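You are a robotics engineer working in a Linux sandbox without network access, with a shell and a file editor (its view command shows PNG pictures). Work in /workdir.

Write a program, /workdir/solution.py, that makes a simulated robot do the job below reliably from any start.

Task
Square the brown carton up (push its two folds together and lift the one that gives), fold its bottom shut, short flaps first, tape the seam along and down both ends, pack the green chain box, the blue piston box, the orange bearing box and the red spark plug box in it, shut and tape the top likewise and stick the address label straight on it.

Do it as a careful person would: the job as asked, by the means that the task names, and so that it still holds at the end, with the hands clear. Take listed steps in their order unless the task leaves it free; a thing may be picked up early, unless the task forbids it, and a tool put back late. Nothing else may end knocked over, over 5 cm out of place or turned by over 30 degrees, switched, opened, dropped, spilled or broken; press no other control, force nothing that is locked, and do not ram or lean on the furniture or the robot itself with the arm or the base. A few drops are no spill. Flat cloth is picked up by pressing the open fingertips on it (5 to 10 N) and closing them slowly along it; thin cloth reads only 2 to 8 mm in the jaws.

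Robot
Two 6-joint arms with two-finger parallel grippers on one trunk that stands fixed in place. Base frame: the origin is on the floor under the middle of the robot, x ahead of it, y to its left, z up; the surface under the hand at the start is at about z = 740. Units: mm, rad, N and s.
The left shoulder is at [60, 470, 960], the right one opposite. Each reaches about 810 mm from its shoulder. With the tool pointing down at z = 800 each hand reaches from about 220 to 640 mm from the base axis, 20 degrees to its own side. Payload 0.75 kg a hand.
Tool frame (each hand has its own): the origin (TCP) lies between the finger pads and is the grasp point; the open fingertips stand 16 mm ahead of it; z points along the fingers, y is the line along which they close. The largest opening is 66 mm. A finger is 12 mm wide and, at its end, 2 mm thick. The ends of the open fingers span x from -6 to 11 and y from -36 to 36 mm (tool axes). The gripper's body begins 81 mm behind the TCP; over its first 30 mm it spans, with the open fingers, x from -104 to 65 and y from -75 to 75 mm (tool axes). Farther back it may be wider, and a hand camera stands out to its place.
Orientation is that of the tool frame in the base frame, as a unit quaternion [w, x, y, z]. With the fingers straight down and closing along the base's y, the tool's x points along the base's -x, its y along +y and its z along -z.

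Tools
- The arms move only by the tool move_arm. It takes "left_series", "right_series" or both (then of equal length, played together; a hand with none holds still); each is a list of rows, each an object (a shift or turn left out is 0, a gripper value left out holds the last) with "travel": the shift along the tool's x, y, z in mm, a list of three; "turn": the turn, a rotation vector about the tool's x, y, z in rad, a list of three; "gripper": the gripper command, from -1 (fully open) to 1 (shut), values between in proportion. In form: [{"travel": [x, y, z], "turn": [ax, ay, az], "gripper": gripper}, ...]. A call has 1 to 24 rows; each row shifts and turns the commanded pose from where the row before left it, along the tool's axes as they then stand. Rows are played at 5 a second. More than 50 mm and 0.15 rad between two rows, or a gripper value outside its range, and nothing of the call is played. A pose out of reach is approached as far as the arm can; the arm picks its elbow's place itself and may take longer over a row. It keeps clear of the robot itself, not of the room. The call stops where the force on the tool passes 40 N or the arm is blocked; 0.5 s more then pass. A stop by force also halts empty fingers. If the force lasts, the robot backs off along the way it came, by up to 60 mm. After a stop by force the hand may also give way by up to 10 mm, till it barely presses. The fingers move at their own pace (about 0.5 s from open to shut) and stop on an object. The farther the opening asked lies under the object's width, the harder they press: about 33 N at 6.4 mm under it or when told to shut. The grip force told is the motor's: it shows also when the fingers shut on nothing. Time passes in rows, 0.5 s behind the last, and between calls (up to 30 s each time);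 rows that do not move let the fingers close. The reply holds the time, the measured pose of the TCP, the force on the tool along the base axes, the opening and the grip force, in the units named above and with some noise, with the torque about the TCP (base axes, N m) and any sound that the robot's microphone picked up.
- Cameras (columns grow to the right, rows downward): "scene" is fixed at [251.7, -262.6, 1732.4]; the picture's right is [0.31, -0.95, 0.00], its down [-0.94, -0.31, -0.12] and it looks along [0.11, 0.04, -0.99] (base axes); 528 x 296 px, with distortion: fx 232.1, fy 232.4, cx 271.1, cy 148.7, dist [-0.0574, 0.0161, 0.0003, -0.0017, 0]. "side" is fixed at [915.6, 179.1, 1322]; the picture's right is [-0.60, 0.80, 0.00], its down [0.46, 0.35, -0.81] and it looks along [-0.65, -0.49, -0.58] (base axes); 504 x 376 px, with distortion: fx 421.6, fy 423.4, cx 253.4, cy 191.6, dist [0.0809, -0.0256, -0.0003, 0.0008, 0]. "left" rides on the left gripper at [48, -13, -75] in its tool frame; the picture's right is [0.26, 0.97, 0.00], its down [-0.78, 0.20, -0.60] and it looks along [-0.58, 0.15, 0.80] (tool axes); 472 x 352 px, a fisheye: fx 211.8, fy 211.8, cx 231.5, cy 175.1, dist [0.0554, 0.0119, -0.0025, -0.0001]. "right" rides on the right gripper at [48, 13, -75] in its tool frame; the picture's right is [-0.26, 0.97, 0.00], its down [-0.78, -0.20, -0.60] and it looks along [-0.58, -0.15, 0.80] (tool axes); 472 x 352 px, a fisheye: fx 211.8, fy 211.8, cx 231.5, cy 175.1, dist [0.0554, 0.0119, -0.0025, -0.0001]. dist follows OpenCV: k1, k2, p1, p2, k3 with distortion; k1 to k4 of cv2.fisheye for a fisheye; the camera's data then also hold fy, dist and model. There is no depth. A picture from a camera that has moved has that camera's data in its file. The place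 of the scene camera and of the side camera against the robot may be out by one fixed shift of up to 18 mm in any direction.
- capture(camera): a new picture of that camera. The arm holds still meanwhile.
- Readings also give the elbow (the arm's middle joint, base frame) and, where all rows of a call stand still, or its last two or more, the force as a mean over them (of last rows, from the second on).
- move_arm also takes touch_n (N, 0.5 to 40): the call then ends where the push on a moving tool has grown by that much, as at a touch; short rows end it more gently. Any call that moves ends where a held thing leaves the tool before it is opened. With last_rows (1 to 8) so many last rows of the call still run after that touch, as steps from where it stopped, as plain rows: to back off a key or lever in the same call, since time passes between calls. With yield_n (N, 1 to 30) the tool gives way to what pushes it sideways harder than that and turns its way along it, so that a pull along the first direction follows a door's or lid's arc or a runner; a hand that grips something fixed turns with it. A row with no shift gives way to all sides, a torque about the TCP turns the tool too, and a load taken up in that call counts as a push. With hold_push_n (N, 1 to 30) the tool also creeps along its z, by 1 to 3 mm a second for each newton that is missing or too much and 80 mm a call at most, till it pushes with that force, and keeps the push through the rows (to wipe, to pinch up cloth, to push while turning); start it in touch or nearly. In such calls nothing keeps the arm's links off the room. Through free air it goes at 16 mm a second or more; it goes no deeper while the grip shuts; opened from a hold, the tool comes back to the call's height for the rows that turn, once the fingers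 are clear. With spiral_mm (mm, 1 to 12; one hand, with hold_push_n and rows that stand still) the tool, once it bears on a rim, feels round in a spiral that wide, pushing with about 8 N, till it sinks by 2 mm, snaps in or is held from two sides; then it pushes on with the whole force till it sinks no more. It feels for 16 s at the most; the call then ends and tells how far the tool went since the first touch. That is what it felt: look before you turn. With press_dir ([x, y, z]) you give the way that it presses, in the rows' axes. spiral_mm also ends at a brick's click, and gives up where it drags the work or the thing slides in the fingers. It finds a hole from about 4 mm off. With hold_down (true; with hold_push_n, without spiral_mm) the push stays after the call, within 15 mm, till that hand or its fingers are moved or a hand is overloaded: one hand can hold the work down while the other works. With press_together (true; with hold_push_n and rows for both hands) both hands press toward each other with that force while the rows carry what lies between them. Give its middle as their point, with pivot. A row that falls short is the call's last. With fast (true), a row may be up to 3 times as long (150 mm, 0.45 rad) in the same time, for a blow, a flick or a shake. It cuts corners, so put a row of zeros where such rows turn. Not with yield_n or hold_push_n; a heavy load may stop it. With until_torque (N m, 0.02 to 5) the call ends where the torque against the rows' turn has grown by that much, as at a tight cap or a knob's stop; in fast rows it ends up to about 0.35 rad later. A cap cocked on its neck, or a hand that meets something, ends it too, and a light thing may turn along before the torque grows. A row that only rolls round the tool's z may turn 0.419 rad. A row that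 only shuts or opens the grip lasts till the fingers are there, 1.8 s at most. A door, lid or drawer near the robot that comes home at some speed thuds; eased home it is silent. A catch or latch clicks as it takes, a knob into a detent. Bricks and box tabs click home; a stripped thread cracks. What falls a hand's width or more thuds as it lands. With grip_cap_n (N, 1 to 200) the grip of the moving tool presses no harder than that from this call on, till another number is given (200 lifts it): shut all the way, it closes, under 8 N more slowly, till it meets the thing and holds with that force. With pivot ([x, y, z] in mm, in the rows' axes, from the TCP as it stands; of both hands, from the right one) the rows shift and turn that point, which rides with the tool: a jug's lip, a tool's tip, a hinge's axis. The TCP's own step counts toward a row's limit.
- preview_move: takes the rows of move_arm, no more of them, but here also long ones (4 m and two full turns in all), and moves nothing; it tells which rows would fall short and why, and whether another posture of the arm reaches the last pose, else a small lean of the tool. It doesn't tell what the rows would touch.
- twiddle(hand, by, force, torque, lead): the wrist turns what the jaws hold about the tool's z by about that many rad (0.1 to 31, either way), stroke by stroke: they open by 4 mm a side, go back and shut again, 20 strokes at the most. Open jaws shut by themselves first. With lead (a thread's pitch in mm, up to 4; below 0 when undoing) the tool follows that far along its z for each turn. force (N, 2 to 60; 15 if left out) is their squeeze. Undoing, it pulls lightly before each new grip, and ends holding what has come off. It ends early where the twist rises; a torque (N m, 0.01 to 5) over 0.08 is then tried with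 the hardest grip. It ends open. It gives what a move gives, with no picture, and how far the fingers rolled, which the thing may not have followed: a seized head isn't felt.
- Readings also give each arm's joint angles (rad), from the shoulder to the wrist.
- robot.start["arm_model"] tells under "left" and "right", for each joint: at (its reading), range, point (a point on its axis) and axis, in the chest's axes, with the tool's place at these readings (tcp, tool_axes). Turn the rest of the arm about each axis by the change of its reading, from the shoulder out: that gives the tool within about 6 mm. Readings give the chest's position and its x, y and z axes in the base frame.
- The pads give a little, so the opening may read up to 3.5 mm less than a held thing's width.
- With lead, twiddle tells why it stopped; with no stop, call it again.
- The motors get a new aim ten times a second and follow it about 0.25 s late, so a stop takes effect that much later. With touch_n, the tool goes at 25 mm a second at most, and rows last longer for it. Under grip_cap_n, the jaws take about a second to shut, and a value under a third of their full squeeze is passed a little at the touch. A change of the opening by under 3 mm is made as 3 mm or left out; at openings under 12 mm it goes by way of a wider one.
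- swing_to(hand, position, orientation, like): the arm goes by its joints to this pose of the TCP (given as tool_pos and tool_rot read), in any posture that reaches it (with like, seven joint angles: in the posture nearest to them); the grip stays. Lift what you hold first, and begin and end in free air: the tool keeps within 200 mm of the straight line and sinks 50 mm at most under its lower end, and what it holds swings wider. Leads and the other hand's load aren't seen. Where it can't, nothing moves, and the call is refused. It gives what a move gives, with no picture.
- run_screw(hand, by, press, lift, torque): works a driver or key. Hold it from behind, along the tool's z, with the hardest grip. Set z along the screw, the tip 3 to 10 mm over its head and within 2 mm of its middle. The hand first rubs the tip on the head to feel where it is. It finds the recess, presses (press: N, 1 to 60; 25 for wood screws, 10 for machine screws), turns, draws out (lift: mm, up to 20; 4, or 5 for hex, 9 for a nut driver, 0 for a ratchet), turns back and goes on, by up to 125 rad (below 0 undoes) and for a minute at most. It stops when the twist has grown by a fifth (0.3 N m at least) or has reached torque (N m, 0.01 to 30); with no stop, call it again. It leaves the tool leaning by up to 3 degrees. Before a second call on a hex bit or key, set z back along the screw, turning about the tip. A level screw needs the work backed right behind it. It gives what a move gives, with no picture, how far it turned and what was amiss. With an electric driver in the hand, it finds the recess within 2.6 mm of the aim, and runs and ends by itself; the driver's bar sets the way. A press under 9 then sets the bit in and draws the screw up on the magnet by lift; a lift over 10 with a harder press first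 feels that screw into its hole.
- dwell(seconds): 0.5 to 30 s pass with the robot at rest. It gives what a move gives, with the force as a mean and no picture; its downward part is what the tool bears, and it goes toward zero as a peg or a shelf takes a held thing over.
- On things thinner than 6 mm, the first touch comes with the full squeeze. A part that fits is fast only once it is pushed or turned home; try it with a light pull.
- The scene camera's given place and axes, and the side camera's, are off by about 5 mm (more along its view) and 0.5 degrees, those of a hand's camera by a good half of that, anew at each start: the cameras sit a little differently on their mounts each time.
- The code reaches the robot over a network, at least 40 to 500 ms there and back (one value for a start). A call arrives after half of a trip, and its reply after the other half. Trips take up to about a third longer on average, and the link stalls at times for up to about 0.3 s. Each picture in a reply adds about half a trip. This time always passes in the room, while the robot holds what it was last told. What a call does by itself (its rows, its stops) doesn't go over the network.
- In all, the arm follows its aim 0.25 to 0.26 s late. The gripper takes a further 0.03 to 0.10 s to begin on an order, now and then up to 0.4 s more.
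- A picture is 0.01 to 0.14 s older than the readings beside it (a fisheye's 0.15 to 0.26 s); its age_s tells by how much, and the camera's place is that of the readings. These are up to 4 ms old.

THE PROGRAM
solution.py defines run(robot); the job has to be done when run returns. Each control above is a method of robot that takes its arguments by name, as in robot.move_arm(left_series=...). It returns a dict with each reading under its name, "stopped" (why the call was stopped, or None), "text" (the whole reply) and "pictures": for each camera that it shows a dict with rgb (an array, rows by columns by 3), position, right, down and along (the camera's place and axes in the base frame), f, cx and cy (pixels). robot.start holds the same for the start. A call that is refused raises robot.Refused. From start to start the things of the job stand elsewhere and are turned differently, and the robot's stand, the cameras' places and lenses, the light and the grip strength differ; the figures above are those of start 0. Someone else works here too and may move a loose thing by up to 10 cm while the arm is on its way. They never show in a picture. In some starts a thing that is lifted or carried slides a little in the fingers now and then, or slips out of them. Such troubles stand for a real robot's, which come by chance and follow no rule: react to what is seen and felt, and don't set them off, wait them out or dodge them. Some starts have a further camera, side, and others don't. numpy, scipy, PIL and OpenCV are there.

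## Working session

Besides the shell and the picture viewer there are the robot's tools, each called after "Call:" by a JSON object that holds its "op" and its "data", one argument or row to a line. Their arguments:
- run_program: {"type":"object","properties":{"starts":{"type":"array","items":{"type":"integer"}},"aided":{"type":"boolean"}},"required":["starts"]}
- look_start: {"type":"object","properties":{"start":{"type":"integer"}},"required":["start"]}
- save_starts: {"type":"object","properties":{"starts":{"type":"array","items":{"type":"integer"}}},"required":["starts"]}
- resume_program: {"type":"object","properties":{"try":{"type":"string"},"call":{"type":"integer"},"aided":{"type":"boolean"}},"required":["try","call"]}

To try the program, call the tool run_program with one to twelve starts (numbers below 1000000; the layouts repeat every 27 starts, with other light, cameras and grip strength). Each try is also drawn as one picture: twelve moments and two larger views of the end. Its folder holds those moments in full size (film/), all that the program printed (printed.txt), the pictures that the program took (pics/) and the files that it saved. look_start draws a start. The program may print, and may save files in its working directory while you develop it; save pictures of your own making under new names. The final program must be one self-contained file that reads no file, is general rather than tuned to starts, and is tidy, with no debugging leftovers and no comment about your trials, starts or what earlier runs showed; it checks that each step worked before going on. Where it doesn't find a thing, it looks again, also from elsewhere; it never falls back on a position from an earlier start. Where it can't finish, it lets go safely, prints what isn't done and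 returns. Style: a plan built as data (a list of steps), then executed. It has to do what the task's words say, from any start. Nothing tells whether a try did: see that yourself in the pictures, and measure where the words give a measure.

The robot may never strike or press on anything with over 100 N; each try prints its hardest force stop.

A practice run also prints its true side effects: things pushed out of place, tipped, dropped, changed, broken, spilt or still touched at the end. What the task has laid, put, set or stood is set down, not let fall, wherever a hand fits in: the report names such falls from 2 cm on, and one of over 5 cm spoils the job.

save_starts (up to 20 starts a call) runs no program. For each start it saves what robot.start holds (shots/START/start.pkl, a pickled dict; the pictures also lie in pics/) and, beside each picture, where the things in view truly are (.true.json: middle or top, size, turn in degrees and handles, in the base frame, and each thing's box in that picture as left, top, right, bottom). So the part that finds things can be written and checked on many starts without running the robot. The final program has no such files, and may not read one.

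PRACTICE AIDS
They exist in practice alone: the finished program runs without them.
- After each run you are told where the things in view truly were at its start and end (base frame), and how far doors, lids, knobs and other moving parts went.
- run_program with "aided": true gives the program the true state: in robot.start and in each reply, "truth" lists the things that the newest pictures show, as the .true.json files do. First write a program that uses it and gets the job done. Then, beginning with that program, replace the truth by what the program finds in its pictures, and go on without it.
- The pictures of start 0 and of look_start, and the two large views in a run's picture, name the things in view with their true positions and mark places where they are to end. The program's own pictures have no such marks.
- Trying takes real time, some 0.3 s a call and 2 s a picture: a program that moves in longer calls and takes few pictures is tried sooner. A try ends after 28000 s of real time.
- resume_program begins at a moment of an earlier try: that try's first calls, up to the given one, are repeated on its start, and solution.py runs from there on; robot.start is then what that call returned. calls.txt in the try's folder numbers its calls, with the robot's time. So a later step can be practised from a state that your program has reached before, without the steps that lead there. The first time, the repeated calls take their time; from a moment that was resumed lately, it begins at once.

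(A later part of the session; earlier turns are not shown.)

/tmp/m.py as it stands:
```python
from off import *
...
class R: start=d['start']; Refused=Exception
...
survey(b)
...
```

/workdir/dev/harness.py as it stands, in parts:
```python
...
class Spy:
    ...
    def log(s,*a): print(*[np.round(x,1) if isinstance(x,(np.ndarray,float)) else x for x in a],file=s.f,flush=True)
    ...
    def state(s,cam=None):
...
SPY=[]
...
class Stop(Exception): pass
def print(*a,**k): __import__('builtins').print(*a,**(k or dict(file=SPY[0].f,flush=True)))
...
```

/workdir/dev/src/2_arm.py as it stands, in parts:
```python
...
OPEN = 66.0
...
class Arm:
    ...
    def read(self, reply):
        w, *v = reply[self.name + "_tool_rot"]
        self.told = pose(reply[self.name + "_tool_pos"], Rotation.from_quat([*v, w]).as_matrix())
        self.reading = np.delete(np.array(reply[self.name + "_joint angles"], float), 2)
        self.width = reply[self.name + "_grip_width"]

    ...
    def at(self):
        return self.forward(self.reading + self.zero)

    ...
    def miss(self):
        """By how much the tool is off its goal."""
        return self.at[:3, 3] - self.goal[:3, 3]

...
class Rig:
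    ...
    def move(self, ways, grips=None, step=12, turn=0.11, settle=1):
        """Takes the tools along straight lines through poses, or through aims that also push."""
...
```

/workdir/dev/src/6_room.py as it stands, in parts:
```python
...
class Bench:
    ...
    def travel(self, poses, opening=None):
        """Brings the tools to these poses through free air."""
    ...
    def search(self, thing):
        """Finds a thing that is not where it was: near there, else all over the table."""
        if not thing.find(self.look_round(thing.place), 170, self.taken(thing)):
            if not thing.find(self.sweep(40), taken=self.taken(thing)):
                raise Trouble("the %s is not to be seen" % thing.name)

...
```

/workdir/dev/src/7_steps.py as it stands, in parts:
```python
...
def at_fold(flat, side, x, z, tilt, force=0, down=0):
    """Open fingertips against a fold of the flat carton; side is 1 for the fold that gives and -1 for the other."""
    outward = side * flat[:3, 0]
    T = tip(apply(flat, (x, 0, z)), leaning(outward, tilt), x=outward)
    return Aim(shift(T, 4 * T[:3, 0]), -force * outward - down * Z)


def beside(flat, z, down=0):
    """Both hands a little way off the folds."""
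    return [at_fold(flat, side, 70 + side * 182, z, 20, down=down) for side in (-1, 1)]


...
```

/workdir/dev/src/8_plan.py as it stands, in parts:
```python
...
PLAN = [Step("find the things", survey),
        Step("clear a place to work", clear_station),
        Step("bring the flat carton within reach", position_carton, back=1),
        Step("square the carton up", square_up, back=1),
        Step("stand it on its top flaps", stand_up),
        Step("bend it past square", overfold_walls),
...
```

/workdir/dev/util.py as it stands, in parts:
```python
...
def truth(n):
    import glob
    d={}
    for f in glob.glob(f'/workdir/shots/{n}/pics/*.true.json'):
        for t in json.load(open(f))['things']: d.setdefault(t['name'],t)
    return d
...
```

```bash
cd /workdir; cat dev/src/2_arm.py
```

```text
# ---------------------------------------------------------------- the arms

LOW = np.array([-3.054, -1.815, 0.035, -3.054, 0.10, -3.054])
HIGH = np.array([3.054, 1.2217, 3.1067, 3.054, 2.199, 3.054])
FLANGE = np.array([[0, 0, 1.0], [0, 1, 0], [-1, 0, 0]])
UPPER_ARM, FOREARM, HAND = np.array([60, 0, 300.0]), 300.0, 200.0
STICKING = np.array([5.0, 11.5, 10.0, 4.0, 2.5, 5.0]) / 1000  # rad by which a moving joint trails
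GIVE = np.array([13.0, 4.0, 3.7, 12.0, 4.5, 12.0]) / 1e6  # rad per N mm
OPEN = 66.0

# The hand as balls in the tool frame; a finger's y is counted from its pad.
FINGER = np.array([(x, r, z, r) for z, r, xs in ((12, 3, (-1, 6)), (0, 4, (-3, 9)), (-16, 6, (-4, 12)),
                                                 (-38, 9, (-5, 16)), (-60, 12, (-6, 20))) for x in xs], float)
PALM = np.array([(x, y, -93, 13) for x in (-17, 17) for y in (-62, -31, 0, 31, 62)]
                + [(46, 0, -82, 19), (-82, 0, -110, 24), (-50, 0, -120, 24),
                   (0, 0, -130, 38), (0, 0, -165, 36), (0, 0, -200, 36)], float)
TIPS = 2 * len(FINGER)

Aim = namedtuple("Aim", "pose push", defaults=[NONE])
Load = namedtuple("Load", "balls weight centre nose", defaults=[np.zeros((0, 4)), 0.0, NONE, NONE])


class Arm:
    """One arm's kinematics and state. Joint angles are true ones: the reading plus the zero error."""

    def __init__(self, name, start):
        self.name = name
        self.side = 1 if name == "right" else -1
        self.shoulder = np.array([60, -470 * self.side, 960.0])
        self.zero = np.zeros(6)
        self.load = Load()
        self.softness, self.lessons = np.array([0.35, 0.7]), [(0.01, 0, 0.0035), (0, 0.01, 0.007)]
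        self.read(start)
        self.opening = self.width
        self.mount = inverse(self.told) @ camera_pose(start["pictures"][name])
        self.blind = np.zeros(np.shape(start["pictures"][name]["rgb"])[:2], bool)
        self.table_tones = NONE
        self.emptied = False  # whether what it held has left the fingers
        self.restart()

    def read(self, reply):
        w, *v = reply[self.name + "_tool_rot"]
        self.told = pose(reply[self.name + "_tool_pos"], Rotation.from_quat([*v, w]).as_matrix())
        self.reading = np.delete(np.array(reply[self.name + "_joint angles"], float), 2)
        self.width = reply[self.name + "_grip_width"]

    def restart(self):
        """Takes the measured pose for the commanded one, which is in doubt at the start and after a stop."""
        self.command, self.order, self.aim = self.told, self.reading, self.reading + self.zero
        self.sense, self.push, self.lost = np.zeros(6), NONE, True

    @property
    def goal(self):
        return self.forward(self.aim)

    @property
    def at(self):
        return self.forward(self.reading + self.zero)

    @property
    def miss(self):
        """By how much the tool is off its goal."""
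        return self.at[:3, 3] - self.goal[:3, 3]

    def chain(self, q):
        """The tool's pose, and a point on and the direction of each joint's axis."""
        s, a = self.side, np.degrees(q)
        waist = rz(s * a[0])
        elbow = self.shoulder + waist @ ry(a[1]) @ UPPER_ARM
        forearm = waist @ ry(a[1] + a[2] - 90)
        wrist = elbow + FOREARM * forearm[:, 0]
        rolled = forearm @ rx(s * a[3])
        hand = rolled @ ry(a[4]) @ rx(s * a[5])
        points = [self.shoulder, self.shoulder, elbow, wrist, wrist, wrist]
        directions = [s * Z, waist[:, 1], waist[:, 1], s * forearm[:, 0], rolled[:, 1], s * hand[:, 0]]
        return pose(wrist + HAND * hand[:, 0], hand @ FLANGE), points, directions

    def forward(self, q):
        return self.chain(q)[0]

    def solve(self, T):
        """The joint angles for a tool pose, elbow up and wrist bent down; None if there are none."""
        w = T[:3, 3] - HAND * T[:3, 2] - self.shoulder
        d, upper, s = norm(w), norm(UPPER_ARM), self.side
        if not 120 < d < upper + FOREARM - 2:
            return None
        waist, rise = np.arctan2(w[1], w[0]), np.arcsin(w[2] / d)
        up = rise + np.arccos((upper ** 2 + d * d - FOREARM ** 2) / (2 * upper * d))
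        fore = rise - np.arccos((FOREARM ** 2 + d * d - upper ** 2) / (2 * FOREARM * d))
        lift = np.arctan2(UPPER_ARM[2], UPPER_ARM[0]) - up
        M = (rz(np.degrees(waist)) @ ry(-np.degrees(fore))).T @ T[:3, :3] @ FLANGE.T
        q = np.array([s * waist, lift, np.pi / 2 - lift - fore, s * np.arctan2(M[1, 0], -M[2, 0]),
                      np.arccos(np.clip(M[0, 0], -1, 1)), s * np.arctan2(M[0, 1], M[0, 2])])
        return q if self.slack(q) > 0 else None

    def slack(self, q):
        """How far the joints are from their ends, in rad."""
        return min((q - self.zero - LOW).min(), (HIGH - q + self.zero).min())

    def yielding(self, q, sense, push):
        """By how much the joints fall short of their order at q: by sag, by friction, and under load and push."""
        T, points, directions = self.chain(q)
        R, load = T[:3, :3], self.load
        upper, fore, hand = points[2] - points[1], points[3] - points[2], 100 * R[:, 2] - 12 * R[:, 0]
        weights = [NONE, 44 * upper + 44 * fore + 33 * hand, 30 * (fore + hand), 70 * hand, 56 * hand, 60 * hand]
        force = push + load.weight * Z
        torque = cross(R @ load.nose, push) + cross(R @ load.centre, load.weight * Z)
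        sag = [cross(a, w)[2] / 1e6 for a, w in zip(directions, weights)]
        strain = [a @ (cross(T[:3, 3] - p, force) + torque) for p, a in zip(points, directions)]
        return np.array([sag, STICKING * sense, GIVE * strain])

    def order_for(self, q, sense, push):
        """What the soft joints must be told so that they come to rest at q."""
        return q - self.zero + [*self.softness, 1] @ self.yielding(q, sense, push)

    def learn(self):
        """Fits this arm's sag and friction anew, after a move through free air."""
        sag, friction, strain = self.yielding(self.aim, self.sense, self.push)
        self.lessons += list(zip(sag, friction, self.order - self.reading - strain))[:3]
        table = np.array(self.lessons)
        self.softness = np.linalg.lstsq(table[:, :2], table[:, 2], rcond=None)[0].clip(0, 1.3)

    def balls(self, q, opening=None, load=None):
        """The arm as balls: the fingers first, then the rest of the hand, the links and the load."""
        T, points, _ = self.chain(q)
        finger = FINGER + [0, (self.opening if opening is None else opening) / 2, 0, 0]
        links = [(*(a + (b - a) * k), 30) for a, b, ks in ((points[3], points[2], np.linspace(0.15, 1, 6)),
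                                                           (points[2], points[1], (0.2, 0.4, 0.6))) for k in ks]
        hand = np.vstack([finger, finger * [1, -1, 1, 1], PALM])
        return np.vstack([moved(T, hand), links, moved(T, (load or self.load).balls)])


def clearance(a, b):
    """The least distance between two sets of balls."""
    return (norm(a[:, None, :3] - b[None, :, :3]) - a[:, None, 3] - b[None, :, 3]).min()


def as_aims(way):
    way = way if isinstance(way, list) else [way]
    return [a if isinstance(a, Aim) else Aim(a) for a in way]


def subdivide(ways, step, turn):
    """Cuts the arms' ways, which are of equal length, into equally many short steps."""
    fine = {arm: way[:1] for arm, way in ways.items()}
    for i in range(1, len(next(iter(ways.values())))):
        legs = {arm: way[i - 1:i + 1] for arm, way in ways.items()}
        rows = max(max(*np.divide(apart(a.pose, b.pose), (step, turn)), norm(a.push - b.push) / 4, 1)
                   for a, b in legs.values())
        rows = int(np.ceil(rows - 1e-6))
        for arm, (a, b) in legs.items():
            fine[arm] += [Aim(between(a.pose, b.pose, k), a.push + (b.push - a.push) * k)
                          for k in np.arange(1, rows + 1) / rows]
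    return fine


class Rig:
    """Moves the two arms and takes pictures."""

    def __init__(self, robot):
        self.robot = robot
        self.left, self.right = self.arms = Arm("left", robot.start), Arm("right", robot.start)
        self.sounds = []

    def other(self, arm):
        return self.left if arm is self.right else self.right

    def take(self, reply):
        for arm in self.arms:
            arm.read(reply)
        for line in reply["text"].splitlines():
            if "heard:" in line:
                self.sounds += line.split("heard:")[1].replace(",", " ").split()
        return reply

    def play(self, paths, grips=None, settle=1, **options):
        """Takes the arms through lists of (joint angles, push); grips are openings in mm."""
        grips, tracks = grips or {}, {}
        length = max([len(path) for path in paths.values()], default=0) + settle
        for arm in (a for a in self.arms if a in paths or a in grips):
            path = paths.get(arm) or [(arm.aim, arm.push)]
            q, sense = arm.aim, arm.sense
            tracks[arm] = [(q, sense, arm.push, arm.order, arm.command)]
            for following, push in path + path[-1:] * (length - len(path)):
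                q, sense = following, np.clip(sense + (following - q) / 0.002, -1, 1)
                order = arm.order_for(q, sense, push)
                tracks[arm].append((q, sense, push, order, arm.forward(order)))
            arm.opening = grips.get(arm, arm.opening)
        i = 0
        while i < length:
            if any(np.greater(apart(t[i][4], t[i + 1][4]), (48, 0.145)).any() for t in tracks.values()):
                for arm, track in tracks.items():
                    middle = [(a + b) / 2 for a, b in zip(track[i][:4], track[i + 1][:4])]
                    track.insert(i + 1, (*middle, arm.forward(middle[3])))
                length += 1
            else:
                i += 1
        for first in range(0, length if tracks else 0, 24):
            self.send({arm: track[first:first + 25] for arm, track in tracks.items()}, grips, options)

    def send(self, tracks, grips, options):
        series = {}
        for arm, track in tracks.items():
            grip = {"gripper": float(1 - 2 * grips[arm] / OPEN)} if arm in grips else {}
            steps = [inverse(a[4]) @ b[4] for a, b in zip(track, track[1:])]
            series[arm.name + "_series"] = [
                {"travel": d[:3, 3].tolist(), "turn": rotvec(d[:3, :3]).tolist(), **grip} for d in steps]
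        reply = self.take(self.robot.move_arm(**series, **options))
        for arm, track in tracks.items():
            arm.aim, arm.sense, arm.push, arm.order, arm.command = track[-1]
        if reply["stopped"] or "out of reach" in reply["text"]:
            for arm in tracks:
                arm.restart()
                arm.emptied |= "%s hand): the held thing left" % arm.name in reply["text"]
            raise Trouble("a move ended early (%s)" % (reply["stopped"] or "out of reach"))

    def anchor(self, arm):
        """Tells the robot the commanded pose outright; all other moves are only steps from it."""
        *v, w = Rotation.from_matrix(arm.command[:3, :3]).as_quat().tolist()
        self.take(self.robot.swing_to(hand=arm.name, position=arm.command[:3, 3].tolist(), orientation=[w, *v],
                                      like=np.insert(arm.order, 2, 0).tolist()))
        arm.lost = False

    def move(self, ways, grips=None, step=12, turn=0.11, settle=1):
        """Takes the tools along straight lines through poses, or through aims that also push."""
        ways = {arm: [Aim(arm.goal, arm.push)] + as_aims(way) for arm, way in ways.items()}
        paths = {arm: [(arm.solve(a.pose), a.push) for a in way[1:]]
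                 for arm, way in subdivide(ways, step, turn).items()}
        for arm, path in paths.items():
            qs = [arm.aim] + [q for q, _ in path]
            if any(q is None for q in qs) or np.abs(np.diff(qs, axis=0)).max() > 1:
                raise Trouble("the %s arm cannot follow its way" % arm.name)
        self.play(paths, grips, settle)

    def grip(self, grips, **options):
        self.play({}, grips, settle=2, **options)
        for arm in grips:
            arm.opening, arm.emptied = arm.width, False

    def slide(self, offsets, **manner):
        """Shifts the tools and ends their push."""
        self.move({arm: shift(arm.goal, offset) for arm, offset in offsets.items()}, **manner)

    def look(self, arm):
        return View(self.robot.capture(camera=arm.name)["pictures"][arm.name], arm, self.other(arm))
```

```bash
cd /workdir; cat > dev/patch.py <<'EOF'

def exp_square(bench):
    left, right = bench.arms; spy=SPY[0]
    flat = bench.flat.pose
    def follow(leg, step):
        bench.move(dict(zip(bench.arms, map(list, zip(*leg)))), step=step)
        return (right.miss - left.miss) @ flat[:3, 0]
    bench.travel(dict(zip(bench.arms, beside(flat, 40))), OPEN)
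    for hr,hl,F,tl in [(6.5,0,19,20),(8.5,0,19,20),(4,0,26,20),(5,-2.5,19,20),(5,2.5,19,20),(7,-1.5,25,20),(5,0,12,20)]:
        spy.log('---- try',hr,hl,F,tl)
        follow([beside(flat, 0, 4)], 8)
        wanted = right.at[2, 3] + hr
        sinks = [np.clip(arm.miss[2] - 4.5, -7, 7) for arm in bench.arms]
        sinks[0]+=hl; sinks[1]+=hr-3
        def leg(z, tilt, x, height, force):
            return (at_fold(flat, -1, -100, z + sinks[0], tilt, force, force / 8), at_fold(flat, 1, x, height + sinks[1], 20, force))
        for _ in range(5):
            follow([leg(3,tl,240,8,0)], 5)
            if right.at[2, 3] > wanted - 0.7: break
            sinks[1] += min(wanted - right.at[2, 3], 2.5)
        d=follow([leg(3,tl,240,8,F)], 5); spy.log('   pushed',d); spy.state('scene')
        if d>-22:
            d=follow([leg(3,tl,240,21,F)], 6); spy.state('scene')
            d=follow([leg(3,tl,237,40,F)], 6); spy.log('   lifted',d); spy.state('scene')
            follow([leg(3,tl,240,21,F),leg(3,tl,240,6,F/2),leg(3,tl,240,6,0)], 9)
        follow([beside(flat,12)],8); spy.state('scene')
        w=spy.truth['brown carton']; 
        if 't0' not in dir(): pass
    raise Stop()
PLAN[3]=PLAN[3]._replace(action=exp_square)
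EOF
dev/build
```

```text
2472 solution.py
```

Call:
{"op": "resume_program", "data": {
  "try": "080_start104",
  "call": 37,
  "aided": true
}}

```text
start 104: the program ran to its end; ended at 151 s after 35 calls; force stops 0; side effects: carton right is still touched; carton left is still touched; picture: runs/081_start104/film.png
truly, at the start (base frame, mm): brown carton middle [482.0, -108.0, 742.0], turned -80.0 degrees; green chain box middle [316.0, 71.0, 751.0], turned -82.0 degrees; brown carton inside top [438.0, -116.0, 813.0], turned -80.0 degrees; blue piston box middle [523.0, 81.0, 761.0], turned 95.0 degrees; orange bearing box middle [447.0, 225.0, 750.0], turned -146.0 degrees; red spark plug box middle [367.0, 221.0, 752.0], turned -100.0 degrees; address label middle [600.0, 170.0, 815.0], turned -90.0 degrees; brown carton left bottom flap middle [396.0, -93.0, 748.0], turned to 0.0 degrees (shut 90.0, open 0.0); brown carton front bottom flap middle [397.0, -124.0, 742.0], turned to 0.0 degrees (shut 90.0, open 0.0); brown carton left wall middle [477.0, -79.0, 748.0], turned to 2.0 degrees (shut 90.0, open 0.0); brown carton back bottom flap middle [422.0, -261.0, 751.0], turned to 0.0 degrees (shut 90.0, open 0.0); brown carton back wall middle [507.0, -246.0, 751.0], turned to 178.0 degrees (shut 90.0, open 0.0); brown carton left top flap middle [558.0, -64.0, 748.0], turned to 0.0 degrees (shut 90.0, open 0.0); brown carton front top flap middle [567.0, -93.0, 742.0], turned to 0.0 degrees (shut 90.0, open 0.0); brown carton back top flap middle [592.0, -231.0, 751.0], turned to 0.0 degrees (shut 90.0, open 0.0); label feeder middle [626.0, 170.0, 777.0], turned -90.0 degrees
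truly, at the end (base frame, mm): brown carton middle [467.0, -86.0, 742.0], turned -73.0 degrees; green chain box middle [316.0, 71.0, 751.0], turned -82.0 degrees; brown carton inside top [424.0, -100.0, 814.0], turned -73.0 degrees; blue piston box middle [523.0, 81.0, 761.0], turned 95.0 degrees; orange bearing box middle [447.0, 225.0, 750.0], turned -146.0 degrees; red spark plug box middle [367.0, 221.0, 752.0], turned -100.0 degrees; address label middle [600.0, 170.0, 815.0], turned -90.0 degrees; brown carton left wall middle [458.0, -57.0, 752.0], turned to 5.2 degrees (shut 90.0, open 0.0); brown carton right wall middle [516.0, -249.0, 748.0], turned to 5.2 degrees (shut 90.0, open 0.0); brown carton back wall middle [507.0, -220.0, 758.0], turned to 174.8 degrees (shut 90.0, open 0.0); brown carton left bottom flap middle [379.0, -81.0, 752.0], turned to 0.0 degrees (shut 90.0, open 0.0); brown carton left top flap middle [537.0, -33.0, 752.0], turned to 0.0 degrees (shut 90.0, open 0.0); brown carton right bottom flap middle [437.0, -273.0, 748.0], turned to 0.0 degrees (shut 90.0, open 0.0); brown carton right top flap middle [595.0, -225.0, 748.0], turned to 0.0 degrees (shut 90.0, open 0.0); brown carton back bottom flap middle [425.0, -245.0, 758.0], turned to 0.0 degrees (shut 90.0, open 0.0); brown carton back top flap middle [590.0, -195.0, 758.0], turned to 0.0 degrees (shut 90.0, open 0.0)
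truly, parts that move: brown carton left bottom flap turns from 90 (shut) to 0 (open) degrees: 0 at the start, 0 to 0 on the way, 0 at the end; brown carton front bottom flap turns from 90 (shut) to 0 (open) degrees: 0 at the start, 0 to 0.1 on the way, 0.1 at the end; brown carton left wall turns from 90 (shut) to 0 (open) degrees: 2 at the start, 2 to 19.5 on the way, 5.2 at the end; brown carton back bottom flap turns from 90 (shut) to 0 (open) degrees: 0 at the start, 0 to 0 on the way, 0 at the end; brown carton back wall turns from 90 (shut) to 0 (open) degrees: 178 at the start, 160.5 to 178 on the way, 174.8 at the end; brown carton left top flap turns from 90 (shut) to 0 (open) degrees: 0 at the start, 0 to 0 on the way, 0 at the end; brown carton front top flap turns from 90 (shut) to 0 (open) degrees: 0 at the start, 0 to 0.1 on the way, 0.1 at the end; brown carton back top flap turns from 90 (shut) to 0 (open) degrees: 0 at the start, 0 to 0 on the way, 0 at the end
```

```bash
cd /workdir; cut -c1-175 runs/081_start104/log.txt | sed 's/BB:0 //;s/BT:0 //;s/FB:0 //;s/FT:0 //;s/LB:0 //;s/LT:0 //;s/| inside.*//'
```

```text
resumed /workdir/runs/080_start104/keys.pkl bring the flat carton within reach 0.0000
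== square the carton up (0 min)
#38 116s L [436  25 773] e[-1  0 -6] w66.1 f17 R [ 546 -331  780] e[ 1 -1  2] w66.1 f13
---- try 6.5 0 19 20
#39 118s L [436  27 744] e[-1  3  5] p[ 0  0 -4] w65.2 f26 R [ 546 -331  743] e[ 1 -1  4] p[ 0  0 -4] w64.7 f21
#40 119s L [444  15 745] e[3 2 3] w66.1 f18 R [ 540 -319  746] e[-2  1 -4] w66.1 f15
#41 120s L [444  16 744] e[3 2 2] w66.1 f17 R [ 539 -318  748] e[-3  1 -4] w66.1 f15
#42 121s L [444  16 744] e[3 2 2] w66.1 f16 R [ 539 -319  748] e[-3  0 -5] w66.1 f12
#43 122s L [443  14 745] e[3 1 3] w66.1 f14 R [ 539 -320  749] e[-3 -1 -5] w66.1 f15
#44 124s L [442  16 744] e[1 2 2] p[  6 -18  -2] w65.8 f35 R [ 538 -318  749] e[-4  2 -5] p[-6 18  0] w66.1 f20
   pushed -0.8
   T#45 pic0 BW:177 LW:2 RT:0 | carton [467, -85, 742] y-73.0 t0 
#46 125s L [442  16 744] e[1 2 2] p[  6 -18  -2] w65.8 f34 R [ 540 -315  763] e[-2  4 -4] p[-6 18  0] w65.8 f22
   T#47 pic1 BW:171 LW:8 RT:0 | carton [468, -85, 742] y-73.0 t0 
#48 127s L [442  15 744] e[1 2 2] p[  6 -18  -2] w65.8 f32 R [ 540 -311  786] e[-2  5  0] p[-6 18  0] w66.1 f17
   lifted -3.9
   T#49 pic2 BW:161 LW:18 RT:0 | carton [468, -85, 742] y-73.0 t0 
#50 130s L [444  12 745] e[ 3 -1  3] w66.1 f3 R [ 541 -321  750] e[-1 -2 -2] w66.1 f6
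#51 131s L [435  25 747] e[-2  0 -4] w66.1 f17 R [ 546 -331  750] e[ 0 -1 -1] w66.1 f10
   T#52 pic3 BW:177 LW:2 RT:0 | carton [469, -88, 742] y-73.0 t0 
---- try 8.5 0 19 20
#53 132s L [437  25 744] e[0 0 6] p[ 0  0 -4] w65.2 f19 R [ 546 -331  743] e[ 1 -1  4] p[ 0  0 -4] w65.0 f20
#54 134s L [444  15 745] e[3 2 2] w66.1 f16 R [ 540 -320  747] e[-2 -1 -4] w66.1 f13
#55 135s L [444  16 745] e[4 2 2] w66.1 f16 R [ 539 -320  748] e[-3 -1 -6] w66.1 f11
#56 136s L [445  15 744] e[4 2 2] w66.1 f16 R [ 538 -320  750] e[-4  0 -6] w66.1 f11
#57 137s L [442  15 745] e[2 1 2] p[  6 -18  -2] w65.8 f31 R [ 538 -318  753] e[-4  1 -3] p[-6 18  0] w66.1 f25
   pushed -1.2
   T#58 pic4 BW:175 LW:4 RT:0 | carton [468, -85, 742] y-73.0 t0 
#59 139s L [443  15 745] e[2 1 2] p[  6 -18  -2] w65.8 f30 R [ 539 -317  765] e[-3  2 -4] p[-6 18  0] w66.1 f18
   T#60 pic5 BW:170 LW:9 RT:0 | carton [467, -85, 742] y-73.0 t0 
#61 140s L [442  15 744] e[2 2 1] p[  6 -18  -2] w65.8 f29 R [ 541 -310  789] e[0 6 0] p[-6 18  0] w65.8 f16
   lifted -5.0
   T#62 pic6 BW:160 LW:19 RT:0 | carton [468, -86, 742] y-73.0 t0 
#63 143s L [445  12 744] e[ 4 -1  2] w66.1 f3 R [ 542 -321  754] e[ 0 -2 -1] w66.1 f5
#64 144s L [436  25 747] e[-1  0 -4] w66.1 f18 R [ 546 -331  751] e[1 0 1] w66.1 f13
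   T#65 pic7 BW:176 LW:3 RT:0 | carton [469, -89, 742] y-73.0 t0 
---- try 4 0 26 20
#66 145s L [438  23 745] e[ 0 -1  6] p[ 0  0 -4] w66.1 f16 R [ 548 -332  743] e[ 3 -2  5] p[ 0  0 -4] w65.8 f19
#67 147s L [442  14 745] e[1 0 1] w66.1 f16 R [ 540 -320  744] e[-2 -1 -4] w66.1 f14
#68 148s L [442  14 745] e[1 0 1] w66.1 f16 R [ 539 -320  744] e[-3 -1 -6] w66.1 f13
#69 149s L [442  14 745] e[1 0 2] w66.1 f15 R [ 540 -320  747] e[-2 -1 -5] w66.1 f14
#70 151s L [440  14 745] e[0 0 0] w66.1 f1 R [ 538 -318  749] e[0 0 0] w66.1 f3 stopped in row 8 (right hand): the arm was blocked (hand on something outside); the commanded p
!! TROUBLE Trouble('a move ended early (stopped in row 8 (right hand): the arm was blocked (hand on something outside); the commanded pose is now the measured one)') ["exp_squ
   T#71 pic8 BW:174 LW:5 RT:0 | carton [467, -86, 742] y-73.0 t0 
```

```bash
cd /workdir; grep -l "slid over" runs/*/log.txt; for f in $(grep -l "slid over" runs/*/log.txt | tail -4); do echo $f; grep -m1 -B7 "slid over" $f | cut -c1-170; done; echo; grep -l "rose without" runs/*/log.txt
```

```text
runs/080_start104/log.txt
```

```bash
cd /workdir; cat > /tmp/sq.py <<'EOF'
import re,glob
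for f in sorted(glob.glob('runs/0[67]*/log.txt')+glob.glob('runs/080*/log.txt')):
    L=open(f).read().split('== ')
    for blk in L:
        if not blk.startswith('square the carton up'): continue
        rows=[l for l in blk.split('\n') if l.startswith('#') and ' R [' in l and ' L [' in l]
        def z(l,a):
            m=re.search(a+r' \[\s*(-?\d+)\s+(-?\d+)\s+(-?\d+)\] e\[\s*(-?\d+)\s+(-?\d+)\s+(-?\d+)\]',l); return [int(x) for x in m.groups()]
        t=[i for i,l in enumerate(rows) if 'p[ 0  0 -4]' in l]
        if not t: continue
        i=t[0]; p=[j for j in range(i+1,len(rows)) if 'p[' in rows[j]]
        if len(p)<2: continue
        j=p[0]
        print(f[5:-8],'R',z(rows[j-1],'R')[2]-z(rows[i],'R')[2],z(rows[j],'R')[2]-z(rows[i],'R')[2],'L',z(rows[j],'L')[2]-z(rows[i],'L')[2],'push e',z(rows[j],'R')[4]-z(rows[j],'L')[4],'lift e',z(rows[j+1],'R')[4]-z(rows[j+1],'L')[4],'TROUBLE' if 'TROUBLE' in blk else '')
EOF
python /tmp/sq.py
```

```text
065_start55 R 3 4 L 1 push e 4 lift e 6 
065_start57 R 2 4 L 1 push e 7 lift e 9 
065_start60 R 3 4 L 1 push e 9 lift e 11 
065_start67 R 2 4 L -1 push e 6 lift e 8 
065_start74 R 1 1 L 1 push e 4 lift e 2 TROUBLE
065_start74 R 1 1 L 4 push e 9 lift e 7 TROUBLE
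065_start74 R 0 1 L 1 push e 3 lift e 1 TROUBLE
067_start74 R 3 5 L 12 push e 81 lift e 79 TROUBLE
068_start54 R 5 5 L 1 push e 0 lift e -1 
068_start55 R 3 4 L 0 push e 4 lift e 4 
068_start57 R 3 3 L 2 push e 6 lift e 0 
068_start60 R 3 3 L 0 push e 6 lift e 2 
068_start63 R 3 4 L -1 push e 6 lift e 3 
068_start67 R 4 4 L 0 push e 5 lift e 1 
068_start70 R 6 6 L 0 push e 2 lift e -2 
068_start74 R 3 3 L 0 push e 4 lift e 0 
071_start56 R 5 5 L 1 push e 6 lift e 4 
071_start58 R 3 4 L 0 push e 4 lift e 4 
071_start61 R 2 3 L 0 push e 2 lift e 2 
071_start64 R 3 3 L 0 push e 2 lift e -1 
071_start66 R 3 4 L 1 push e 4 lift e 1 
071_start72 R 3 4 L 1 push e 6 lift e 1 
073_start59 R 4 5 L 0 push e 2 lift e 0 
073_start62 R 3 3 L 0 push e 1 lift e -1 
073_start65 R 3 5 L 1 push e 2 lift e -2 
073_start68 R 3 3 L -1 push e -3 lift e -5 
073_start69 R 2 4 L 2 push e 5 lift e 2 
073_start73 R 3 4 L 0 push e 3 lift e 1 
076_start81 R 3 3 L -1 push e 1 lift e -1 
076_start82 R 4 5 L 1 push e 4 lift e 4 
076_start83 R 3 4 L 1 push e 5 lift e 0 
076_start84 R 3 4 L 0 push e 4 lift e -1 
076_start87 R 4 4 L 0 push e 8 lift e 4 
076_start90 R 2 2 L 0 push e 7 lift e 2 
076_start94 R 3 4 L 0 push e 6 lift e 2 
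076_start97 R 4 4 L 0 push e 2 lift e 0 
079_start81 R 3 4 L -1 push e 0 lift e -1 
080_start100 R 3 4 L -1 push e 3 lift e -2 
080_start104 R 3 4 L 0 push e 0 lift e -19 TROUBLE
080_start104 R 4 5 L 1 push e 0 lift e -19 TROUBLE
080_start104 R 3 2 L 1 push e -1 lift e -19 TROUBLE
080_start104 R 3 3 L 0 push e -2 lift e -19 TROUBLE
080_start106 R 4 4 L -1 push e 3 lift e 2 
080_start87 R 3 3 L 0 push e 7 lift e 1 
080_start99 R 3 3 L 0 push e 3 lift e -1 
```

```bash
cd /workdir; rm dev/patch.py; cat dev/ed.py; cat /tmp/m.py; cat dev/src/6_room.py
```

```text
class F:
    def __init__(s,n):
        import glob; s.p=glob.glob('/workdir/dev/src/%s*'%n)[0] if isinstance(n,int) else n; s.s=open(s.p).read()
    def rep(s,a,b,all=False):
        assert a in s.s,a
        s.s=s.s.replace(a,b) if all else s.s.replace(a,b,1); open(s.p,'w').write(s.s)
    def cut(s,a,b,new):
        i=s.s.index(a); j=s.s.index(b,i) if b else len(s.s); s.s=s.s[:i]+new+s.s[j:]; open(s.p,'w').write(s.s)
from off import *
import resource,tracemalloc,os
print('base',rss())
arms,V,tr=replay('/workdir/runs/080_start104',12); print('views',rss()); 
import gc; gc.collect()
d=util.dump('/workdir/runs/080_start104')
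class R: start=d['start']; Refused=Exception
b=Bench(R); b.arms=arms; b.sweep=lambda rise=0: V
tracemalloc.start()
def wrap_(o,n):
    f=getattr(o,n)
    def g(*a,**k):
        tracemalloc.reset_peak(); t=time.process_time(); r=f(*a,**k); print(n,getattr(a[0],'name',''),'cur/peak MB',[x>>20 for x in tracemalloc.get_traced_memory()],'rss',rss(),'%.1fs'%(time.process_time()-t)); return r
    setattr(o,n,g)
wrap_(Calibration,'__init__'); wrap_(Calibration,'refine'); wrap_(Thing,'find')
survey(b)
print('max',resource.getrusage(resource.RUSAGE_SELF).ru_maxrss//1024)
# ---------------------------------------------------------------- getting about in the room

STAND = solid(pose(), (-400, -700, 0), (170, 700, 835))
FIXTURES = [solid(pose(), (-100, -900, 0), (1100, 900, TABLE)), STAND]
REACH = norm(UPPER_ARM) + FOREARM


def overlook(x, y, z, toward, tilt):
    """A tool pose whose camera looks in a level direction, the fingers tilted that way from the vertical."""
    return pose((x, y, z), axes(leaning(heading(toward), -tilt), x=-heading(toward)))


def back(T, distance):
    return shift(T, -distance * T[:3, 2])


def ease(arm, way, solids, opening=None, load=None):
    """The least room that an arm has to spare along a way, in mm. The fingers may touch things."""
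    least, last = 99.0, None
    for aim in as_aims(way):
        q = arm.solve(aim.pose)
        if q is None or (last is not None and np.abs(q - last).max() > 1.7):
            return -99.0
        reserve = REACH - norm(back(aim.pose, HAND)[:3, 3] - arm.shoulder)
        strain = np.abs(arm.yielding(q, 0, aim.push)[2, 0]) if aim.push.any() else 0
        balls = arm.balls(q, opening, load)
        room = min(gaps(balls[TIPS:], solids).min(), gaps(balls, [STAND]).min() - 10)
        least, last = min(least, reserve, 150 * arm.slack(q), room, 1000 * (0.145 - strain)), q
        if least < -20:
            break
    return least


def best(options, rate, enough=12, what="move"):
    """The first option that is rated high enough, else the best one, if that will do at all."""
    rated = []
    for option in options:
        rated.append((rate(option), option))
        if rated[-1][0] >= enough:
            return option
    rating, option = max(rated, key=lambda pair: pair[0], default=(-99, None))
    if rating < 0:
        raise Trouble("there is no room or reach to " + what)
    return option


def spaced(arm, corners):
    """Joint angles along a chain of straight legs, one for each row, slowing down at the end."""
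    path = corners[:1]
    for a, b in zip(corners, corners[1:]):
        far, turn = apart(arm.forward(a), arm.forward(b))
        rows = int(max(np.abs(b - a).max() / 0.13, far / 38, turn / 0.125)) + 1
        path += [a + (b - a) * k for k in np.arange(1, rows + 1) / rows]
    return path[:-1] + [path[-2] + (path[-1] - path[-2]) * k for k in (0.6, 0.9, 1)]


def routes(arm, q, solids):
    """Ways to the joint angles q that keep off the solids, with the arm's balls along them; short ones first."""
    def detours(start):
        T = arm.forward(start)
        home = unit((arm.shoulder - T[:3, 3]) * [1, 1, 0])
        offsets = [rise * Z + out * home for rise, out in ((60, 0), (130, 30), (165, 0), (60, 120), (220, 110))]
        vias = [arm.solve(shift(T, offset)) for offset in [*offsets, -60 * T[:3, 2]]]
        vias += [start - [0, lift, -lift / 2, 0, 0, 0] for lift in (0.3, 0.55)]
        return [[]] + [[via] for via in vias if via is not None and arm.slack(via) > 0 and np.abs(via - start).max() < 1.5]

    def length(corners):
        return sum(np.abs(b - a) @ [3, 3, 2, 1, 1, 0.5] + 0.2 for a, b in zip(corners, corners[1:]))

    rest = arm.solve(overlook(330, -330 * arm.side, 1090, 0, 0))
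    plans = [[arm.aim, *out, *middle, *into, q]
             for out, middle, into in product(detours(arm.aim), ([], [rest]), detours(q))]
    room, tight = np.minimum(gaps(arm.balls(arm.aim), solids), gaps(arm.balls(q), solids)), []
    for corners in sorted(plans, key=length):
        path = spaced(arm, corners)
        balls = np.array([arm.balls(step) for step in path])
        least = gaps(balls, solids).min(0)
        if (least >= np.minimum(room, 28) - 3).all():
            yield path, balls
        elif (least >= np.minimum(room, 8) - 8).all():
            tight.append((max((np.minimum(room, 14) - least).max(), 5), path, balls))
    yield from (way[1:] for way in sorted(tight, key=lambda way: way[0]))


def timed(found, waits):
    """The arms' routes brought to one length, each after its wait."""
    length = max(waits[arm] + len(path) for arm, (path, _) in found.items())
    rows = {arm: (np.arange(length) - waits[arm]).clip(0, len(path) - 1) for arm, (path, _) in found.items()}
    return {arm: ([path[i] for i in rows[arm]], balls[rows[arm]]) for arm, (path, balls) in found.items()}


def passage(rig, goals, solids):
    """Paths for the arms to their goals that keep off the solids and off each other; None if there are none."""
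    ends = [[arm.balls(q) for q in (arm.aim, goals.get(arm, arm.aim))] for arm in rig.arms]
    margin = min(clearance(ends[0][0], ends[1][0]), max(clearance(ends[0][1], ends[1][1]), 8), 28) - 3
    makers = [routes(arm, goals[arm], solids) if arm in goals else iter([([arm.aim], arm.balls(arm.aim)[None])])
              for arm in rig.arms]
    known, tried = [[], []], set()
    for count in (1, 2, 5, 14):
        for found, maker in zip(known, makers):
            found += islice(maker, count - len(found))
        for i, j in sorted(set(product(*(range(len(found)) for found in known))) - tried, key=sum):
            tried.add((i, j))
            found = {rig.left: known[0][i], rig.right: known[1][j]}
            for first in [None, *(rig.arms if len(goals) > 1 else ())]:
                waits = {arm: len(found[first][0]) if first and arm is not first else 0 for arm in rig.arms}
                both = timed(found, waits)
                if all(clearance(a, b) >= margin for a, b in zip(both[rig.left][1], both[rig.right][1])):
                    return {arm: [(q, NONE) for q in both[arm][0][1:]] for arm in goals}
    return None


def viewpoints(arm, point, distance, toward=None):
    """Tool poses from which the hand's camera sees a point well, the handiest first."""
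    home = bearing(arm.shoulder - point) if toward is None else toward
    options = []
    for tilt, swing, roll in product((15, 28, 40, 52), (0, -35, 35), range(0, 360, 45)):
        R = axes(leaning(heading(home + swing), tilt), x=heading(home + roll))
        T = pose(point - R @ [-20, 0, distance], R)
        q = arm.solve(T)
        if q is not None:
            options.append((abs(tilt - 28) / 10 + abs(swing) / 35 + np.abs(q - arm.aim)[3:].sum(), T))
    return [T for _, T in sorted(options, key=lambda option: option[0])]


SURVEY = [((380, 300, 1000, 0, -20), (380, -420, 1010, 0, -20)),
          ((400, 130, 980, 50, -15), (420, -300, 980, -60, -15)),
          ((320, 20, 980, -55, 0), (330, -450, 960, 20, 15)),
          ((300, 150, 990, -20, -15), (300, -230, 990, 20, -15)),
          ((350, 330, 970, -70, 10), (320, -60, 970, 55, 0)),
          ((460, 200, 990, -130, -5), (460, -220, 990, 130, -5))]


class Bench:
    """The robot, and what it knows of the things on the table."""

    def __init__(self, robot):
        self.rig = Rig(robot)
        self.left, self.right = self.arms = self.rig.arms
        self.move, self.slide, self.grip = self.rig.move, self.rig.slide, self.rig.grip
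        self.gun, self.label, self.flat, self.leaflet = tape_gun(), address_label(), flat_carton(), poster()
        self.boxes = {name: small_box(name, *size) for name, size in BOXES.items()}
        self.loose = [self.gun, self.label, self.flat, *self.boxes.values()]
        self.carton = self.edge = self.spots = self.station = self.gun_place = None
        self.coming = None  # the carton as the present step is to leave it
        self.held = {}
        self.fallen = None  # a box that may have come to stand on its edge
        self.retry = 0  # how often the present step has failed before

    def things(self, *but):
        """The solids of the things that lie on the table."""
        things = [t for t in (*self.loose, self.leaflet) if t.pose is not None and t not in (*but, *self.held.values())]
        return [part for thing in things for part in thing.solids()]

    def solids(self, *but):
        carton = self.carton.solids() if self.carton and self.carton not in but else []
        return FIXTURES + self.things(*but) + carton

    def travel(self, poses, opening=None):
        """Brings the tools to these poses through free air."""
        goals = {arm: arm.solve(as_aims(T)[0].pose) for arm, T in poses.items()}
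        if any(q is None for q in goals.values()):
            raise Trouble("a pose is out of reach")
        grips = {arm: opening for arm in poses if opening is not None and arm not in self.held}
        for arm in grips:
            arm.opening = opening
        for arm, other in (self.arms, self.arms[::-1]):
            if other not in goals and other not in self.busy and clearance(
                    arm.balls(goals[arm]), other.balls(other.aim)) < 60:
                goals[other] = other.solve(self.resting(other))
        paths = passage(self.rig, goals, self.solids())
        if paths is None:
            raise Trouble("there is no free way for the arm")
        self.rig.play(paths, grips)
        for arm in paths:
            far, turn = apart(arm.at, arm.goal)
            if arm.lost or far > 15 or turn > 0.035:
                self.rig.anchor(arm)
            elif not arm.load.weight:
                arm.learn()

    @property
    def busy(self):
        """The arms that hold something, or press on something."""
        return [arm for arm in self.arms if arm in self.held or arm.push.any()]

    def resting(self, arm):
        return overlook(320, -330 * arm.side, 1040, 0, 0)

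    def rest(self, *arms):
        self.travel({arm: self.resting(arm) for arm in arms}, OPEN)

    def observe(self, point, arms, distance=170, toward=None):
        """Pictures of a point, one from each of these hands."""
        poses, solids = {}, self.solids()
        for arm in arms:
            other = self.rig.other(arm)
            busy = other in poses or other in self.busy
            beside = other.balls(other.solve(poses[other]) if other in poses else other.aim)

            def rate(T):
                room = min(ease(arm, T, solids, OPEN), gaps(arm.balls(arm.solve(T), OPEN), solids).min() - 15)
                return min(room, clearance(arm.balls(arm.solve(T), OPEN), beside) - 25) if busy else room
            options = (T for far in (0, 70, 150) for T in viewpoints(arm, point, distance + far, toward))
            poses[arm] = best(options, rate, what="look")
        self.travel(poses, OPEN)
        return [self.rig.look(arm) for arm in arms]

    def sweep(self, rise=0):
        """Pictures of the whole table."""
        views = []
        for pair in SURVEY:
            self.travel({arm: shift(overlook(*entry), rise * Z) for arm, entry in zip(self.arms, pair)}, OPEN)
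            views += [self.rig.look(arm) for arm in self.arms]
        return views

    def taken(self, thing):
        """The solids of the other things, where this one cannot be."""
        return self.solids(thing, self.flat)[len(FIXTURES):]

    def look_round(self, point):
        """Pictures of a point from two sides."""
        arm = min(self.arms, key=lambda a: norm(a.shoulder - point))
        home = bearing(arm.shoulder - point)
        return [view for turn in (-50, 50) for view in self.observe(point, [arm], 230, home + turn)]

    def search(self, thing):
        """Finds a thing that is not where it was: near there, else all over the table."""
        if not thing.find(self.look_round(thing.place), 170, self.taken(thing)):
            if not thing.find(self.sweep(40), taken=self.taken(thing)):
                raise Trouble("the %s is not to be seen" % thing.name)

    def confirm(self, thing, views):
        """Finds a thing and the boxes round it anew in fresh pictures; tells whether they lie where they did."""
        places = {t: t.place for t in self.loose if t not in self.held.values() and (
            t is thing or t.name in self.boxes and norm(t.place - thing.place) < 150)}
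        for box in places:
            if box is not thing:
                box.find(views, 70, self.taken(box))
        if not thing.find(views, 15, self.taken(thing)):
            self.search(thing)
            return False
        return all(norm(t.place - place) < 12 for t, place in places.items())

    def locate(self, *guesses):
        """Looks at the carton, and fits its place and shape to the pictures. The first guess is the likeliest."""
        self.carton = guesses[0]
        for distance in (205, 280, 205):
            middle = np.mean([hinge[:3, 3] for hinge in self.carton.hinges()], 0)
            views = self.observe(middle + 12 * Z, self.arms[::-1], distance)
            placing = self.carton.pose @ inverse(guesses[0].pose)
            fit = likeliest(views, [replace(guess, pose=placing @ guess.pose) for guess in guesses])
            if fit.clarity > CLEAR:
                near, self.carton = apart(fit.carton.pose, self.carton.pose)[0] < 45, fit.carton
                if near:
                    return views
        raise Trouble("the carton is not to be seen as it should be")

    def check_carton(self, arm):
        """Glances at the carton from where the hand is, and looks for it anew if it is not in its place."""
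        fit = settled([self.rig.look(arm)], self.carton)
        print('   glance %.3f'%fit.clarity,apart(fit.carton.pose,self.carton.pose))
        if fit.clarity < CLEAR * 0.7:
            self.locate(self.carton)
```

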